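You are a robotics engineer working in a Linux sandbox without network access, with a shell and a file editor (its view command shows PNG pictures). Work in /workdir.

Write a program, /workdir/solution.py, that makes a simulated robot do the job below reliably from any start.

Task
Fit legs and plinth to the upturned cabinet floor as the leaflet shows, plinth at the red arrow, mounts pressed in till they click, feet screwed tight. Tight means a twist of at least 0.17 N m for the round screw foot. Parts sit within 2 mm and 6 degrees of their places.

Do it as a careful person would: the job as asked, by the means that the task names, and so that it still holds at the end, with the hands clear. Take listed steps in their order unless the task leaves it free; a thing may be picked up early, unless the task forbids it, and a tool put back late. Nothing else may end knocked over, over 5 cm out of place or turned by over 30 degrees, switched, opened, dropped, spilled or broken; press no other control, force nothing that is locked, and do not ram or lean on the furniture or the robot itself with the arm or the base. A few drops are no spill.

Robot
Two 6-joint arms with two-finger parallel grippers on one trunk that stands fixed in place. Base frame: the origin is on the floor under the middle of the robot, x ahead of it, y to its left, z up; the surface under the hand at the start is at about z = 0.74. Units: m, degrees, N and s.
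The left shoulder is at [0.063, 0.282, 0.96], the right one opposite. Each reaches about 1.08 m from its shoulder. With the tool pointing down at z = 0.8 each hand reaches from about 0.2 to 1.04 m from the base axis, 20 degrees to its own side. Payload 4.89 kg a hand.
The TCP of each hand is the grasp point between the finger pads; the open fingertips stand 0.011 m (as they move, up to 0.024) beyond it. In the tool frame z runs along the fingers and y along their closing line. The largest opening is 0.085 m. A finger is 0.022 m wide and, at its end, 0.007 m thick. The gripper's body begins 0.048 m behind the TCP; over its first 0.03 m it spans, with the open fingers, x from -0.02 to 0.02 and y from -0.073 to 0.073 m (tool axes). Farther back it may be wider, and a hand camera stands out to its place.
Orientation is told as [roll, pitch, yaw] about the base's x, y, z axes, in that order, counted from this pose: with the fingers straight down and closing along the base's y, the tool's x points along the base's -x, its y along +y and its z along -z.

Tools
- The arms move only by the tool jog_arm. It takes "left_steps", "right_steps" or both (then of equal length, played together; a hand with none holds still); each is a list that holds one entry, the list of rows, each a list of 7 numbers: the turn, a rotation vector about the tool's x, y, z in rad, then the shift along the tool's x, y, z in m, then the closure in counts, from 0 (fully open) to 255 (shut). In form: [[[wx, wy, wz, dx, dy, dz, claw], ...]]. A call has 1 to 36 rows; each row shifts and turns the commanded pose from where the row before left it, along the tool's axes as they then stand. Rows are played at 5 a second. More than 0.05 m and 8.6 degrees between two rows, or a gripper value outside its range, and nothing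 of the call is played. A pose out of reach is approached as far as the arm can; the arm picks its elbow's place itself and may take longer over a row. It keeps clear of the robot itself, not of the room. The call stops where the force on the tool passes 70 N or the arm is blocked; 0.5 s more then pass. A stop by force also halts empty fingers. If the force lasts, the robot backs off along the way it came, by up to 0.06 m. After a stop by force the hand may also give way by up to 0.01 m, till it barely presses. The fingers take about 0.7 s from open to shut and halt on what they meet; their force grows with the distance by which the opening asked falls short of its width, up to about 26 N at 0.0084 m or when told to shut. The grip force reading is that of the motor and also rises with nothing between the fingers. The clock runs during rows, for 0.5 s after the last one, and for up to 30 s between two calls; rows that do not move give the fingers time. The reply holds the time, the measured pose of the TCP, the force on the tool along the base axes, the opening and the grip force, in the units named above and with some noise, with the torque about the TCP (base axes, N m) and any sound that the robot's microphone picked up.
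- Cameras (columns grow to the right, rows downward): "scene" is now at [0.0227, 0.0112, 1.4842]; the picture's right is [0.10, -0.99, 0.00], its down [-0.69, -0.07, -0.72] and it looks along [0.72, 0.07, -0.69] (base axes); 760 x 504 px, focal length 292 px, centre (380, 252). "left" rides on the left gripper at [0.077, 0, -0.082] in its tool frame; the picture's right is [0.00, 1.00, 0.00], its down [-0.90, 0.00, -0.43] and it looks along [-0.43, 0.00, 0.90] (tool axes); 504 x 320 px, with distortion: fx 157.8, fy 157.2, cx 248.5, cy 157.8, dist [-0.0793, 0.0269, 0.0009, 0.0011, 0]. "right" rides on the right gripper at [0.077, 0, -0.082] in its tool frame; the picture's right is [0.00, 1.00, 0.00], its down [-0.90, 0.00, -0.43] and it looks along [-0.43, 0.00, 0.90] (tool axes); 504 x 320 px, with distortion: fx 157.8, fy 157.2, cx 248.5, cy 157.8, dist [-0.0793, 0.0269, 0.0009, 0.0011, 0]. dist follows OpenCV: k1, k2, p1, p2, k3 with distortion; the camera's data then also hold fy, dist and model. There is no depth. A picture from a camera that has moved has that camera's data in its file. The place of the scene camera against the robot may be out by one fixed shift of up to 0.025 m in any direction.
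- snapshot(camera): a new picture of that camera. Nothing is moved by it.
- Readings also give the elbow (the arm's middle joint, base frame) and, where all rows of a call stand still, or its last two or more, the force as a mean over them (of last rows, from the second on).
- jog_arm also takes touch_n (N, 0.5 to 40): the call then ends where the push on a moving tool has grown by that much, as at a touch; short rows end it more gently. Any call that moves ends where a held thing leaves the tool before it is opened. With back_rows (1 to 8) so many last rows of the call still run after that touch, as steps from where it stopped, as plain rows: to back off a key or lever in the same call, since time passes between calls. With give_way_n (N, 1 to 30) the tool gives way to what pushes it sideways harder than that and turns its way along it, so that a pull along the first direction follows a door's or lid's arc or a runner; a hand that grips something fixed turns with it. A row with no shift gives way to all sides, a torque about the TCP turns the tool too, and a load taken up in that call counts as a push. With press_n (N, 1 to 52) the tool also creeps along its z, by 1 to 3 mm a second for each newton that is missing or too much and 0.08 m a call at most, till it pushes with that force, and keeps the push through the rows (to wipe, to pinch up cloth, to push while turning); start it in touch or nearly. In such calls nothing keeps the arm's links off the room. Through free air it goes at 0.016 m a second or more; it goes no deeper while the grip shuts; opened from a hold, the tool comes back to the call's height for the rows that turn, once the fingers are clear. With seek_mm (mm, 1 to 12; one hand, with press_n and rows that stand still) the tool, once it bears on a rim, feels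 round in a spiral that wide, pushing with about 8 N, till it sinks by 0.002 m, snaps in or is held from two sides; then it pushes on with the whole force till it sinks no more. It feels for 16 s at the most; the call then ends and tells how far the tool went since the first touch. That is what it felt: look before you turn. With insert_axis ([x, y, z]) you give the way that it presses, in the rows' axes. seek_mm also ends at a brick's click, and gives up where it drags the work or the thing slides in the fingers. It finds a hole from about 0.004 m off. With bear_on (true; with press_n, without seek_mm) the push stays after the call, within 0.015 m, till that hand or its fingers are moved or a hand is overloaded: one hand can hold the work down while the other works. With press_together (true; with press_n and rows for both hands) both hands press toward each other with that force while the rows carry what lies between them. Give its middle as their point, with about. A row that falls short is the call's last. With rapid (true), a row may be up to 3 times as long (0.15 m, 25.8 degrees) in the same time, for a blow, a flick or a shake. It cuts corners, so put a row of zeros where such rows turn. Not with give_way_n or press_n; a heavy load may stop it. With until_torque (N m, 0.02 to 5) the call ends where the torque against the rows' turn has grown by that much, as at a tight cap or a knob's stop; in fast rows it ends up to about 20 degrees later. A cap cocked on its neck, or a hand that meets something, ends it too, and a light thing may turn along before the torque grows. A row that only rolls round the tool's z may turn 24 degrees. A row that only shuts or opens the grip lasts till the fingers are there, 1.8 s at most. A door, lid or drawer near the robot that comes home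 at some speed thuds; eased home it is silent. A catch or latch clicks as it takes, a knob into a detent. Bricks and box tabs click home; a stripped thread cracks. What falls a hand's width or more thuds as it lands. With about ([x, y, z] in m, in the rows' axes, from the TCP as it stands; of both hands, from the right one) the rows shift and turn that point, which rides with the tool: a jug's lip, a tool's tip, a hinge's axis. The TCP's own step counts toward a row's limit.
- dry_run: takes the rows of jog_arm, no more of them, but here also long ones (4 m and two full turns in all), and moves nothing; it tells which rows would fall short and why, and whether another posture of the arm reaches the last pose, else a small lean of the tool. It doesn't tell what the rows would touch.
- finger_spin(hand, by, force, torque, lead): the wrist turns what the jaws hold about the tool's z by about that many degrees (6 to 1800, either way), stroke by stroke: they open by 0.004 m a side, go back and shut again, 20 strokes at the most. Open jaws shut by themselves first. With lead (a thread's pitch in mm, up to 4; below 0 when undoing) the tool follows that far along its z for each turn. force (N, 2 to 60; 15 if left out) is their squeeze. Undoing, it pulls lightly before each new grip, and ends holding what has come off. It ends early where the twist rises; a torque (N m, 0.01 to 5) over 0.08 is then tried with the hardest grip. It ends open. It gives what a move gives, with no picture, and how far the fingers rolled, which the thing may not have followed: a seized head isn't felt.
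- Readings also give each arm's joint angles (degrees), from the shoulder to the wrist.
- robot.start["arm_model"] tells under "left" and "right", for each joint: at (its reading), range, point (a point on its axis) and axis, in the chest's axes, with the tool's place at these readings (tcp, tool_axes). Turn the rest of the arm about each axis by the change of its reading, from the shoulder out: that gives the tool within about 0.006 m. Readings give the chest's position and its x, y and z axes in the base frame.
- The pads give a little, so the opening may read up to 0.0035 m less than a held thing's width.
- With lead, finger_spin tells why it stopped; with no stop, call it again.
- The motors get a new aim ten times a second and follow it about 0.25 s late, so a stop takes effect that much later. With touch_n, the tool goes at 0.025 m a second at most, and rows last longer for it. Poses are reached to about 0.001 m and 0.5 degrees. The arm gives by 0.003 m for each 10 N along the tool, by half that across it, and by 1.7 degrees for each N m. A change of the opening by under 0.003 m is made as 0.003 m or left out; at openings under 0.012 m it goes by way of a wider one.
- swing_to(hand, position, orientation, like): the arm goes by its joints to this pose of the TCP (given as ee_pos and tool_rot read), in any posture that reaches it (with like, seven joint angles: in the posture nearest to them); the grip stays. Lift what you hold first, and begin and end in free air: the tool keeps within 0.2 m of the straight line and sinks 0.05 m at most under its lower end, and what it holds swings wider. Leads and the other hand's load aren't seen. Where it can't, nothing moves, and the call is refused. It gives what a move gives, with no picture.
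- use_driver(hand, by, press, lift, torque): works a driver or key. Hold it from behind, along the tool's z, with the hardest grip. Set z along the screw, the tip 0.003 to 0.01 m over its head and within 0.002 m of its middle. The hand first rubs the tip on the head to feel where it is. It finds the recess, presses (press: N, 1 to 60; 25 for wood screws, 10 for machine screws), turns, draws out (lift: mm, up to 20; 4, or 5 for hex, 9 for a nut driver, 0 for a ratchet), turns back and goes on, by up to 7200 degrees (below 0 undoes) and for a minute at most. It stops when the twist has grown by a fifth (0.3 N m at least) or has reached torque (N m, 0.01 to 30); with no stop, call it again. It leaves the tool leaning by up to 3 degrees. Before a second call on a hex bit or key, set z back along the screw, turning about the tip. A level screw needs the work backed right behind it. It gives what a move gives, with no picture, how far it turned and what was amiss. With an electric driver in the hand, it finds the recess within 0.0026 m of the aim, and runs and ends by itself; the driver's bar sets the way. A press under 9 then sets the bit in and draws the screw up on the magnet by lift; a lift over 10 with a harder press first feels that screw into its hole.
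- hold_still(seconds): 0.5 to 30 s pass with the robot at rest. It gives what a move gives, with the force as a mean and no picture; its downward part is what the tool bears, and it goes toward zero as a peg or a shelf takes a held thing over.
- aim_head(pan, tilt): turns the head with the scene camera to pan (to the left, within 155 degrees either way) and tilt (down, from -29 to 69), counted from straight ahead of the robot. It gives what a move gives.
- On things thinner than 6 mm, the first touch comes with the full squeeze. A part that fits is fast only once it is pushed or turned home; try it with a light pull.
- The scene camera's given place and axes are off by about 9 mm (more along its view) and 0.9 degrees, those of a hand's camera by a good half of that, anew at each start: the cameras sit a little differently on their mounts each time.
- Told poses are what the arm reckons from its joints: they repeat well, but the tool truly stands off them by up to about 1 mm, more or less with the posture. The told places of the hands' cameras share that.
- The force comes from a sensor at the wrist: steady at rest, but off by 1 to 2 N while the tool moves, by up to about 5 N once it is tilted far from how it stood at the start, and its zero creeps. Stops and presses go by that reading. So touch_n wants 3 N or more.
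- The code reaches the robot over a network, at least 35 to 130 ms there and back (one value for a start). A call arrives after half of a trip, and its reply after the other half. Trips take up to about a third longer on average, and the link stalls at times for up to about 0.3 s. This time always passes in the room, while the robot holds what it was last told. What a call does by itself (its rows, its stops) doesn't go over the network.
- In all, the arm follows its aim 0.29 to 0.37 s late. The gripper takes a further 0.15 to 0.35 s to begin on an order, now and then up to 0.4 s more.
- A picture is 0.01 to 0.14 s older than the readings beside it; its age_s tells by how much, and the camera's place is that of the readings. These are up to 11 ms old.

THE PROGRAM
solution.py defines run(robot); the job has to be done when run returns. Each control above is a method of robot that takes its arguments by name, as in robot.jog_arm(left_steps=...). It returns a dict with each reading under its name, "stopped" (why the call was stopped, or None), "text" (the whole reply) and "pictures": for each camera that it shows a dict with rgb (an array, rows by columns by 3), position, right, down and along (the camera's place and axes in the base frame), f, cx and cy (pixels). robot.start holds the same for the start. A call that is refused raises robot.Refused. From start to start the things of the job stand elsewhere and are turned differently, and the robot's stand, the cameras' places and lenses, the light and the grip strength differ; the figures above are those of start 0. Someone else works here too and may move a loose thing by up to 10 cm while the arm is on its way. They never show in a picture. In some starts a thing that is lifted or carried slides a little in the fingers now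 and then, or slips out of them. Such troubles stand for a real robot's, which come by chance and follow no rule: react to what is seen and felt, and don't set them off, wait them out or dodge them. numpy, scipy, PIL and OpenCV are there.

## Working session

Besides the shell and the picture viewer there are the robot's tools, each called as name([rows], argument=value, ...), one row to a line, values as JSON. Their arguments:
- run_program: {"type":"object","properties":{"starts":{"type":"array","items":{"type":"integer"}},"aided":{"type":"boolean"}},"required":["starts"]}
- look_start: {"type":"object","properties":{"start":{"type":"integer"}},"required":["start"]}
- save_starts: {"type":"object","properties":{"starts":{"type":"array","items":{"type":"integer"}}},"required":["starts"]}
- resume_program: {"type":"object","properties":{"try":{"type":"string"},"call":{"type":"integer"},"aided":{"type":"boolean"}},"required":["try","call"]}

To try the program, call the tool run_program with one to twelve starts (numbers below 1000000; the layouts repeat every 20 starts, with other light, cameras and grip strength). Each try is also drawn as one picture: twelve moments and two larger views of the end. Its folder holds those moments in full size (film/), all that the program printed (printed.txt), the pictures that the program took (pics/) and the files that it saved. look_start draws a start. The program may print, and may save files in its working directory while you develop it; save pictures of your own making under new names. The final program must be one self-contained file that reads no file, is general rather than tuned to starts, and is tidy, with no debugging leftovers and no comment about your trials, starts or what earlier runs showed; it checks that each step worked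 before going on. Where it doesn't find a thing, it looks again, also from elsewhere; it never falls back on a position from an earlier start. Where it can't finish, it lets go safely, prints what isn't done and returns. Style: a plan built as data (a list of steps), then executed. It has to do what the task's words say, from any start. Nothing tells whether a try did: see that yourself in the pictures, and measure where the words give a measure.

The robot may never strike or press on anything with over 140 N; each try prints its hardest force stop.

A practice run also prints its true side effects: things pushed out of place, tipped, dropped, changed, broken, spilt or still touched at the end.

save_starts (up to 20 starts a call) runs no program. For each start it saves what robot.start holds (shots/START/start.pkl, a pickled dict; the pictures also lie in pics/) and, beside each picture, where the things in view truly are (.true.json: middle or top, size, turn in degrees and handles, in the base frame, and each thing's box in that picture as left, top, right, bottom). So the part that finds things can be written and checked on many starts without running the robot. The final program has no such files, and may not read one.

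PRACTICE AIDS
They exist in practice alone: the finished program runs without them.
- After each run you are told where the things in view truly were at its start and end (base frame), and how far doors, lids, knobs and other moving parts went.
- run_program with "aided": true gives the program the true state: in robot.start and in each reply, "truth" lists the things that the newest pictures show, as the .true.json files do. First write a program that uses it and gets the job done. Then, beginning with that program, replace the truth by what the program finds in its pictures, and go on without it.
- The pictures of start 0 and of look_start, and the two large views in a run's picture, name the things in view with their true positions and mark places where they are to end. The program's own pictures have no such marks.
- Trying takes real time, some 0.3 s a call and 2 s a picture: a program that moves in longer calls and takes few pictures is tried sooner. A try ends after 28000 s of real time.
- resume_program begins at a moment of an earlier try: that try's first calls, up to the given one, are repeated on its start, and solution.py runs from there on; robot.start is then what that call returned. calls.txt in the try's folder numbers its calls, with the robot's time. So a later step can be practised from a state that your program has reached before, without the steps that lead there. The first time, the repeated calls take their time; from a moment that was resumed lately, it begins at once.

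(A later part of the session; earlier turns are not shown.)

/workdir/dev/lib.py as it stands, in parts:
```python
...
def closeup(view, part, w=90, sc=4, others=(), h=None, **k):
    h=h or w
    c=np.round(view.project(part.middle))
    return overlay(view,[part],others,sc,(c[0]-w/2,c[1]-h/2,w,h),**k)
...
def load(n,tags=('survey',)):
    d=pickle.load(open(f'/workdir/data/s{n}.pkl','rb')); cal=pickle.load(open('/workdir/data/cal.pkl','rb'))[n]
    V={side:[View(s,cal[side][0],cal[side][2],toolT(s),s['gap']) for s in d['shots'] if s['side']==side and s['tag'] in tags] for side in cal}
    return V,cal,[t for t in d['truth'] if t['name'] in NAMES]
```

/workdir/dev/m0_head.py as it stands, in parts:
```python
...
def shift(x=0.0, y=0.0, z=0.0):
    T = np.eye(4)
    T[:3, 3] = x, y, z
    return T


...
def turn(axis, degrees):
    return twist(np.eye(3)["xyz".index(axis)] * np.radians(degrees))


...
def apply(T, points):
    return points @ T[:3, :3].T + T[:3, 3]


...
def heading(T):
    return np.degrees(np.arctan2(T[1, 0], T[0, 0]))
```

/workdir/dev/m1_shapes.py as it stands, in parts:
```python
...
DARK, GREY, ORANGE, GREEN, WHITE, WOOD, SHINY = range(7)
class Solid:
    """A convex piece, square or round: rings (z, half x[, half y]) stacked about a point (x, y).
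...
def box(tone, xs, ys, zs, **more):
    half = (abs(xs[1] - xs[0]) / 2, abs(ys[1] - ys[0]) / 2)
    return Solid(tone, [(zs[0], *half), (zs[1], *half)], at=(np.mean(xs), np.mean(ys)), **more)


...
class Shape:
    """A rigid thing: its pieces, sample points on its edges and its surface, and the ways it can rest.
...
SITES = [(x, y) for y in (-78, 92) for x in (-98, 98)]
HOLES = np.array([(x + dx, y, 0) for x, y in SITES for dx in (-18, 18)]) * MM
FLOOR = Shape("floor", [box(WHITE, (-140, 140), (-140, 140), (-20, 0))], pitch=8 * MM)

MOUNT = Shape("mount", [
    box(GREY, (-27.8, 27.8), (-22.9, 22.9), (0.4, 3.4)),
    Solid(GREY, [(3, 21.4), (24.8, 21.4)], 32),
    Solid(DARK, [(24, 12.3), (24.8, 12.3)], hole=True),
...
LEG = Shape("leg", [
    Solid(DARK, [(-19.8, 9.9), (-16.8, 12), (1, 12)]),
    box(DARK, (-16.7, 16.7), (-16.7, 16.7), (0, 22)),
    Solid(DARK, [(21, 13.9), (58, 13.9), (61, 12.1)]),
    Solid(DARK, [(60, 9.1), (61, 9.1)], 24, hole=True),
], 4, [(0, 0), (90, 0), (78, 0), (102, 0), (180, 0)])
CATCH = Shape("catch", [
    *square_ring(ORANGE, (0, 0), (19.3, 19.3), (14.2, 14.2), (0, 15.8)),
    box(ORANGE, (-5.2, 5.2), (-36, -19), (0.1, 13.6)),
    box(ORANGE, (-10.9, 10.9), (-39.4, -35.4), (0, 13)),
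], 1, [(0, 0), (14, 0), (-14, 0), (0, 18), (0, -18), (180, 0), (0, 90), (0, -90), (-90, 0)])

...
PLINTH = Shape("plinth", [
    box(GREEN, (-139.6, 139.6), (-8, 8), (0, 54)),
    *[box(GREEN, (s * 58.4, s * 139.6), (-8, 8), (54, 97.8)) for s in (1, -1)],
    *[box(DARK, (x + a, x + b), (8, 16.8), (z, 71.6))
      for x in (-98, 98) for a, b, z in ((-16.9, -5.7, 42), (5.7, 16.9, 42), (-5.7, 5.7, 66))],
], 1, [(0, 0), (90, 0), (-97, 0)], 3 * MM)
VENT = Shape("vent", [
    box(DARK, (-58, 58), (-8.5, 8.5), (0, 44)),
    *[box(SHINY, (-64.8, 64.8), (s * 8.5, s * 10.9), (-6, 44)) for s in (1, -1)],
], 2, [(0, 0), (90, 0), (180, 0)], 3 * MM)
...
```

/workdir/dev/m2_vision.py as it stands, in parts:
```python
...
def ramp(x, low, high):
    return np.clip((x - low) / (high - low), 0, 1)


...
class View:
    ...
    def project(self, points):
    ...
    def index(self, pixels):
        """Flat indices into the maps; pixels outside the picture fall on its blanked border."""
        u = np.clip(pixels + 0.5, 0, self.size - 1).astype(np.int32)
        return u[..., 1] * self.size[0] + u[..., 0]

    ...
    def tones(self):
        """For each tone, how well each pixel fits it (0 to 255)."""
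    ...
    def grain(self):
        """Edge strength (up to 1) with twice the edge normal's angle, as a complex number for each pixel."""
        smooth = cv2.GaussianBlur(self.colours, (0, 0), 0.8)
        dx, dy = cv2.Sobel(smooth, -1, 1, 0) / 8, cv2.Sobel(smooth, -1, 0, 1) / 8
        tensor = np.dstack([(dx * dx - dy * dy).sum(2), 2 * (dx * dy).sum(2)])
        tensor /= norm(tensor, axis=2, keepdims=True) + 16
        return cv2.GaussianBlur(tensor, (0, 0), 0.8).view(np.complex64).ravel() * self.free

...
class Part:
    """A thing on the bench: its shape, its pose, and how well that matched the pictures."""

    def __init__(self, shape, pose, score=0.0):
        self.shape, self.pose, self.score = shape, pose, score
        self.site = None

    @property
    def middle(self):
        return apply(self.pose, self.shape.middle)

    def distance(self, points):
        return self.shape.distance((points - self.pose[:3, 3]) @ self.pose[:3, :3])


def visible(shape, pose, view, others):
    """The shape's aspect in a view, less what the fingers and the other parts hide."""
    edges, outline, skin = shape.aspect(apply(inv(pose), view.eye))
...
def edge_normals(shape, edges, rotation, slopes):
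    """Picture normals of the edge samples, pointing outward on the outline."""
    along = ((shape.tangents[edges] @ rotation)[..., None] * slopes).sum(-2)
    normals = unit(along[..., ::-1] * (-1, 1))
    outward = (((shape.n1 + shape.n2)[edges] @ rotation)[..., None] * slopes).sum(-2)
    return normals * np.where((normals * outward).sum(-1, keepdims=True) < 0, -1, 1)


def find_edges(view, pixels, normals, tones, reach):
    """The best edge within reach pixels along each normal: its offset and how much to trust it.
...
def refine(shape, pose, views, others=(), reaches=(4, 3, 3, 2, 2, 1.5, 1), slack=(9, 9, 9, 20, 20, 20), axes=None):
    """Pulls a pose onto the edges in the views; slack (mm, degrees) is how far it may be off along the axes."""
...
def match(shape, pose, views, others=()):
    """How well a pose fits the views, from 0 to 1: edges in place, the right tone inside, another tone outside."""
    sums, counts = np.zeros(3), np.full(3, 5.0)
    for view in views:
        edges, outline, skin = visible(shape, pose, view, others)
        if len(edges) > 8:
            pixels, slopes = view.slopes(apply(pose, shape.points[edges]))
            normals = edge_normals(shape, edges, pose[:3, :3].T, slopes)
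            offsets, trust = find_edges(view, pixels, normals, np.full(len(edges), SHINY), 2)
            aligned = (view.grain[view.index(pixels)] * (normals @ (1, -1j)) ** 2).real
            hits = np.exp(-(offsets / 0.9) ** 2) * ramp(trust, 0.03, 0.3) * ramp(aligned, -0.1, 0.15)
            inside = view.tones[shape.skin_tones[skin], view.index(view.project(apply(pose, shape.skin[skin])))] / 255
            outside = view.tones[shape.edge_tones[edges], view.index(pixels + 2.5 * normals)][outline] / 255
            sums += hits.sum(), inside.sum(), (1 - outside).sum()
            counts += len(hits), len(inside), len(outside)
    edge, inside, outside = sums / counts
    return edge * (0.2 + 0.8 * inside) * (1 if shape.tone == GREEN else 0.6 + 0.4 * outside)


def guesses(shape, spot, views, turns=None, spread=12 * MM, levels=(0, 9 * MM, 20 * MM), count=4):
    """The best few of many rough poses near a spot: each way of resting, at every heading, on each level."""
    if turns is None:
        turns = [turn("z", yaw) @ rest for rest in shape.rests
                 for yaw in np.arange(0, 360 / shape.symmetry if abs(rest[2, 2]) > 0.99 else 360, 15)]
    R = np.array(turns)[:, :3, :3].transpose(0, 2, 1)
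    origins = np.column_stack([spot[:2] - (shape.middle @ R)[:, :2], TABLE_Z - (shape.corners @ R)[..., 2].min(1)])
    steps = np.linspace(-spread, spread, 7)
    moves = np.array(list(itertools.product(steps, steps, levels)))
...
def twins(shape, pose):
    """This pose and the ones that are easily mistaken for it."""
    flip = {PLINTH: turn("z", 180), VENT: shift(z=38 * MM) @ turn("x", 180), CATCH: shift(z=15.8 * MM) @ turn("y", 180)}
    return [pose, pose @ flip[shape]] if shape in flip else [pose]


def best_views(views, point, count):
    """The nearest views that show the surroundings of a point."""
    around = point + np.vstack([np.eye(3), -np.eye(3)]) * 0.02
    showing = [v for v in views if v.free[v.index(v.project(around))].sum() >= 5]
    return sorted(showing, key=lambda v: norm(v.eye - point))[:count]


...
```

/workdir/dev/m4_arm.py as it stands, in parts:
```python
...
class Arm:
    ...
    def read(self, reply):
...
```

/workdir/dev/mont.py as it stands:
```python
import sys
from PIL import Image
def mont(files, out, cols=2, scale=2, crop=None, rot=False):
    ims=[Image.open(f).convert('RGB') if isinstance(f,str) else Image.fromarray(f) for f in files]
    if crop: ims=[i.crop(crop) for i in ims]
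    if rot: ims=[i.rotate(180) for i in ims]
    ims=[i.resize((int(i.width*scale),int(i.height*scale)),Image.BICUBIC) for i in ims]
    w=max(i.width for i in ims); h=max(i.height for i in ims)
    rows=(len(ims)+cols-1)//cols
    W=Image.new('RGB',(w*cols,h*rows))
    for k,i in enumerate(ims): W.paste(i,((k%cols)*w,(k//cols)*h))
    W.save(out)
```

View /workdir/pics/a.png

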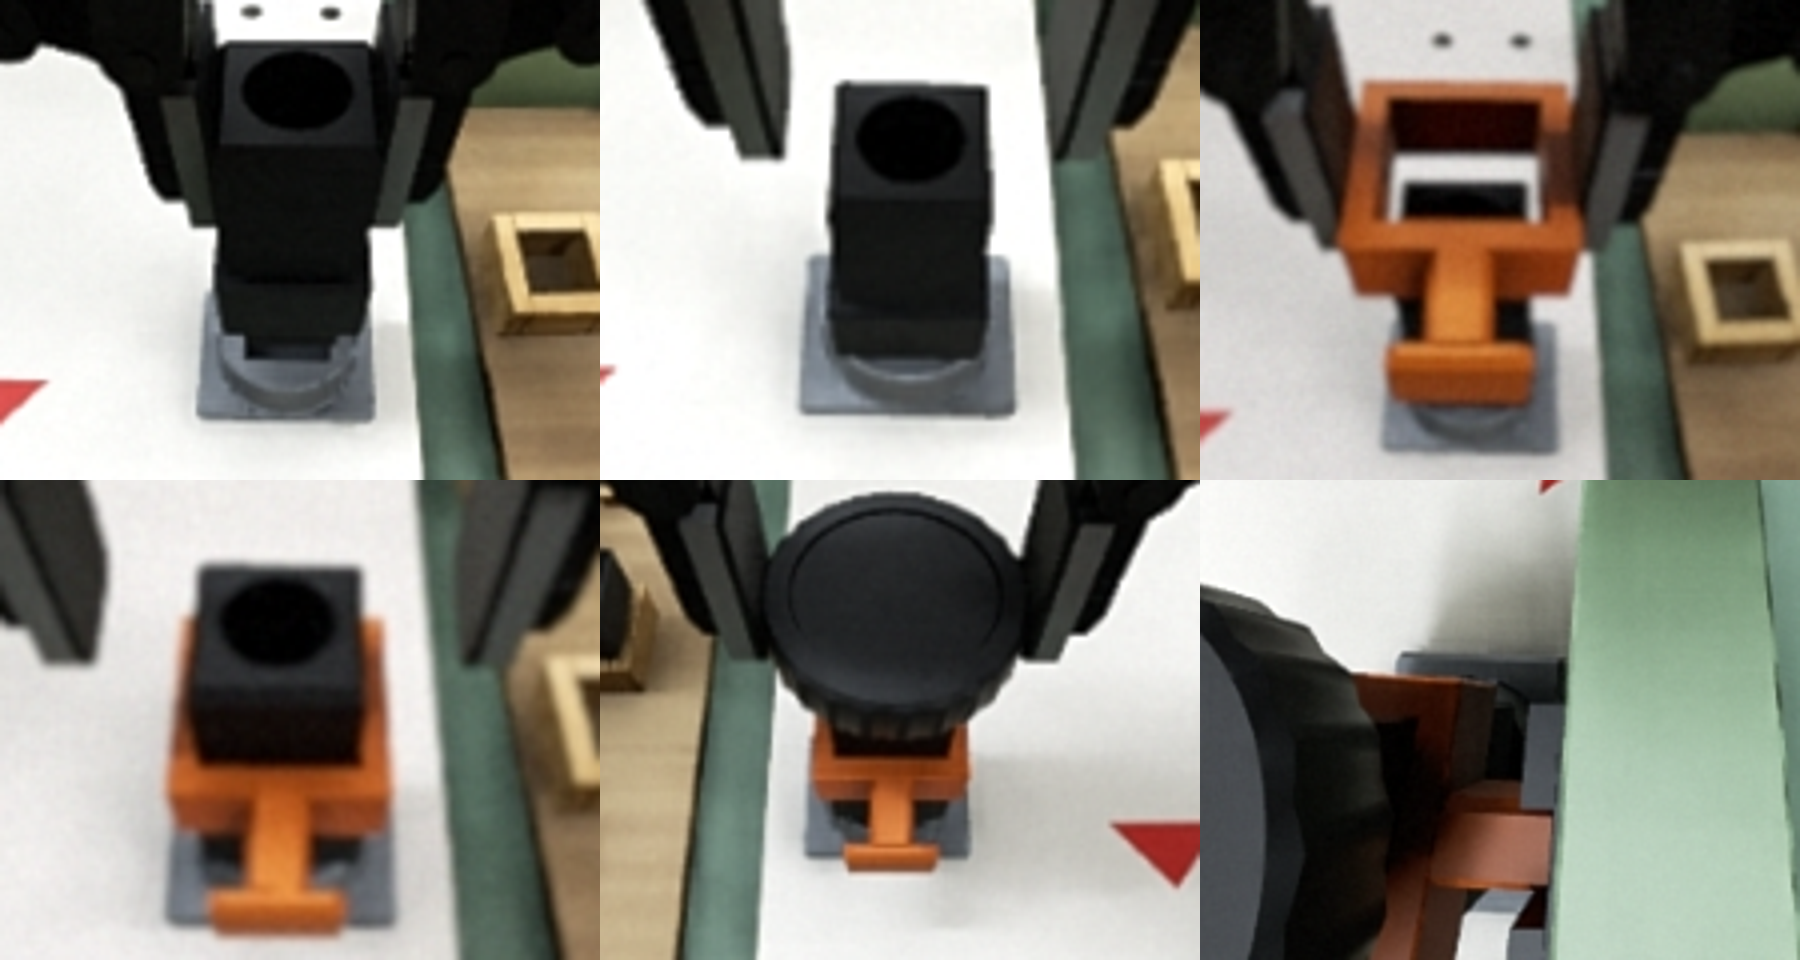

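```bash
cd /workdir && python3 - <<'EOF'
s=open('dev/m1_shapes.py').read()
s=s.replace("""(-36, -19), (0.1, 13.6))""","""(-36, -19), (0.1, 14.4))""").replace("(-39.4, -35.4), (0, 13))","(-39.4, -35.4), (0, 14))")
s=s.replace("(0, -18), (180, 0), (0, 90), (0, -90), (-90, 0)])","(0, -18), (0, 90), (0, -90), (-90, 0)])")
s=s.replace("""HOLES = np.array([(x + dx, y, 0) for x, y in SITES for dx in (-18, 18)]) * MM
FLOOR = Shape("floor", [box(WHITE, (-140, 140), (-140, 140), (-20, 0))], pitch=8 * MM)
""","""HOLES = np.array([(x + dx, y, 0) for x, y in SITES for dx in (-18, 18)]) * MM
FLOOR = Shape("floor", [
    box(WHITE, (-140, 140), (-140, 140), (-20, 0)),
    *[Solid(DARK, [(-1, 4.9), (0, 4.9)], 20, hole[:2] / MM, hole=True) for hole in HOLES],
], pitch=8 * MM)
""")
open('dev/m1_shapes.py','w').write(s)
s=open('dev/m2_vision.py').read()
s=s.replace('''    flip = {PLINTH: turn("z", 180), VENT: shift(z=38 * MM) @ turn("x", 180), CATCH: shift(z=15.8 * MM) @ turn("y", 180)}
''','''    flip = {PLINTH: turn("z", 180), VENT: shift(z=38 * MM) @ turn("x", 180), LEG: shift(z=41 * MM) @ turn("x", 180)}
''')
a=s.index("    sums, counts = np.zeros(3), np.full(3, 5.0)"); b=s.index("def guesses")
s=s[:a]+'''    sums, counts = np.zeros(4), np.full(4, 5.0)
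    for view in views:
        edges, outline, skin = visible(shape, pose, view, others)
        if len(edges) > 8:
            pixels, slopes = view.slopes(apply(pose, shape.points[edges]))
            normals = edge_normals(shape, edges, pose[:3, :3].T, slopes)
            offsets, trust = find_edges(view, pixels, normals, np.full(len(edges), SHINY), 2)
            aligned = (view.grain[view.index(pixels)] * (normals @ (1, -1j)) ** 2).real
            hits = np.exp(-(offsets / 0.9) ** 2) * ramp(trust, 0.03, 0.3) * ramp(aligned, -0.1, 0.15)
            inside = view.tones[shape.skin_tones[skin], view.index(view.project(apply(pose, shape.skin[skin])))] / 255
            outside = view.tones[shape.edge_tones[edges], view.index(pixels + 2.5 * normals)][outline] / 255
            terms = hits, inside, 1 - outside, inside[shape.skin_tones[skin] == DARK] - 0.4
            sums += [t.sum() for t in terms]
            counts += [len(t) for t in terms]
    edge, inside, outside, brackets = sums / counts
    return edge * (0.2 + 0.8 * inside) * (0.8 + 0.4 * brackets if shape is PLINTH else 0.6 + 0.4 * outside)


'''+s[b:]
s=s.replace('''        self.site = None

    @property
    def middle(self):
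        return apply(self.pose, self.shape.middle)
''','''
    @property
    def middle(self):
        return apply(self.pose, self.shape.middle)

    @property
    def bounds(self):
        corners = apply(self.pose, self.shape.corners)
        return corners.min(0), corners.max(0)
''')
open('dev/m2_vision.py','w').write(s)
EOF
cat > dev/t2.py <<'EOF'
exec(open('/workdir/dev/lib.py').read())
np.set_printoptions(suppress=True,linewidth=200,precision=2)
W=pickle.load(open('/workdir/data/worlds.pkl','rb')); E=[]
for n in range(100,120):
    V,cal,T=load(n,('survey','cal'))
    P=[b for a,b,c in W[n] if a=='plinth'][0]
    t=[t for t in T if 'green' in t['name']][0]
    if abs((heading(P)-t['yaw']+180)%360-180)>90: P=P@turn('z',180)
    near=best_views(V['right'],P[:3,3],6)
    out=[[round(float(match(PLINTH,p,vs)),2) for p in twins(PLINTH,P)] for vs in (near,near[:2],near[2:4])]
    ms=[]
    for side in V:
        F=cal[side][1]
        for v in V[side][-5:]:
            G=refine(FLOOR,F@shift(.0015,-.001,0),[v],(),(3,2,2,1.5,1),(2,2,.1,.05,.05,.5))
            E.append(norm(apply(G,HOLES)-apply(F,HOLES),axis=1).max()*1e3); ms.append(match(FLOOR,G,[v]))
    print(n,out,np.array(E[-10:]),'%.2f'%min(ms),'%.2f'%match(FLOOR,F@shift(.006,.005,0),[v]))
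EOF
python3 dev/t2.py
```

```text
100 [[0.52, 0.31], [0.57, 0.32], [0.54, 0.34]] [0.25 0.16 0.25 0.34 0.17 0.21 0.28 0.07 0.17 0.1 ] 0.80 0.04
101 [[0.47, 0.39], [0.36, 0.32], [0.43, 0.45]] [0.41 0.36 0.42 0.73 0.28 0.08 0.24 0.26 0.26 0.76] 0.67 0.03
102 [[0.5, 0.3], [0.53, 0.32], [0.49, 0.33]] [0.31 0.29 0.3  0.23 0.16 0.34 0.21 0.17 0.2  0.2 ] 0.78 0.04
103 [[0.45, 0.26], [0.39, 0.23], [0.54, 0.26]] [0.19 0.28 0.16 0.2  0.16 0.31 0.16 0.2  0.21 0.24] 0.79 0.05
104 [[0.56, 0.29], [0.56, 0.31], [0.48, 0.25]] [0.07 0.2  0.26 0.25 0.22 0.25 0.09 0.21 0.19 0.48] 0.82 0.04
105 [[0.5, 0.27], [0.46, 0.3], [0.61, 0.27]] [0.11 0.3  0.11 0.14 0.25 0.27 0.09 0.25 0.19 0.21] 0.82 0.03
106 [[0.65, 0.32], [0.68, 0.35], [0.63, 0.32]] [0.56 0.59 0.4  0.25 0.35 0.17 0.18 0.19 0.27 0.25] 0.75 0.04
107 [[0.45, 0.28], [0.36, 0.28], [0.58, 0.28]] [0.22 0.3  0.14 0.12 0.04 0.11 0.12 0.3  0.21 0.29] 0.77 0.03
108 [[0.52, 0.32], [0.49, 0.32], [0.5, 0.3]] [0.08 0.34 0.23 0.4  0.08 0.16 0.12 0.2  0.31 0.23] 0.77 0.05
109 [[0.53, 0.28], [0.54, 0.28], [0.58, 0.28]] [0.23 0.26 0.37 0.47 0.25 0.54 0.18 0.09 0.11 0.22] 0.84 0.06
110 [[0.27, 0.19], [0.29, 0.22], [0.24, 0.13]] [0.17 0.2  0.13 0.13 0.32 0.29 0.46 0.23 0.18 0.27] 0.77 0.03
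111 [[0.4, 0.27], [0.37, 0.28], [0.44, 0.21]] [0.35 0.29 0.1  0.1  0.29 0.23 0.16 0.11 0.12 0.17] 0.83 0.03
112 [[0.5, 0.28], [0.59, 0.3], [0.45, 0.26]] [0.34 0.16 0.25 0.46 0.17 0.56 0.64 0.5  0.13 0.31] 0.50 0.08
113 [[0.46, 0.23], [0.38, 0.24], [0.57, 0.21]] [0.27 0.11 0.27 0.1  0.08 0.29 0.21 0.18 0.07 0.43] 0.77 0.03
114 [[0.51, 0.26], [0.51, 0.29], [0.49, 0.25]] [0.43 0.07 0.59 0.3  0.23 0.23 0.36 0.11 0.31 0.38] 0.77 0.04
115 [[0.44, 0.26], [0.32, 0.23], [0.57, 0.25]] [0.09 0.44 0.16 0.22 0.17 0.23 0.16 0.16 0.09 0.24] 0.84 0.06
116 [[0.55, 0.27], [0.56, 0.29], [0.49, 0.24]] [0.23 0.14 0.2  0.19 0.16 0.16 0.13 0.08 0.32 0.17] 0.82 0.03
117 [[0.44, 0.24], [0.39, 0.26], [0.45, 0.17]] [0.76 0.43 0.13 0.3  0.4  0.23 0.26 0.15 0.25 0.4 ] 0.85 0.08
118 [[0.59, 0.41], [0.5, 0.35], [0.61, 0.55]] [0.22 0.39 0.36 0.33 0.18 0.23 0.27 0.21 0.16 0.3 ] 0.72 0.04
119 [[0.46, 0.25], [0.42, 0.24], [0.56, 0.27]] [0.27 0.27 0.43 0.15 0.16 0.1  0.15 0.27 0.37 0.21] 0.82 0.04
```

```bash
cd /workdir && cat > dev/t2.py <<'EOF'
exec(open('/workdir/dev/lib.py').read())
W=pickle.load(open('/workdir/data/worlds.pkl','rb')); ims=[]
for n in (101,118):
    V,cal,T=load(n,('survey','cal'))
    P=[b for a,b,c in W[n] if a=='plinth'][0]
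    t=[t for t in T if 'green' in t['name']][0]
    if abs((heading(P)-t['yaw']+180)%360-180)>90: P=P@turn('z',180)
    near=best_views(V['right'],P[:3,3],6); P=refine(PLINTH,P,near)
    for v in near[:3]:
        e,o,sk=visible(PLINTH,P,v,()); ins=v.tones[PLINTH.skin_tones[sk], v.index(v.project(apply(P,PLINTH.skin[sk])))]/255
        d=PLINTH.skin_tones[sk]==DARK; print(n,d.sum(),ins[d].mean().round(2),ins[~d].mean().round(2))
        ims.append(closeup(v,Part(PLINTH,P),220,2.6,h=150))
mont(ims,'pics/a.png',3,1)
EOF
python3 dev/t2.py
```

```text
101 57 0.42 0.79
101 45 0.34 0.7
101 10 0.57 0.94
118 52 0.31 0.8
118 51 0.42 0.62
118 69 0.84 0.69
```

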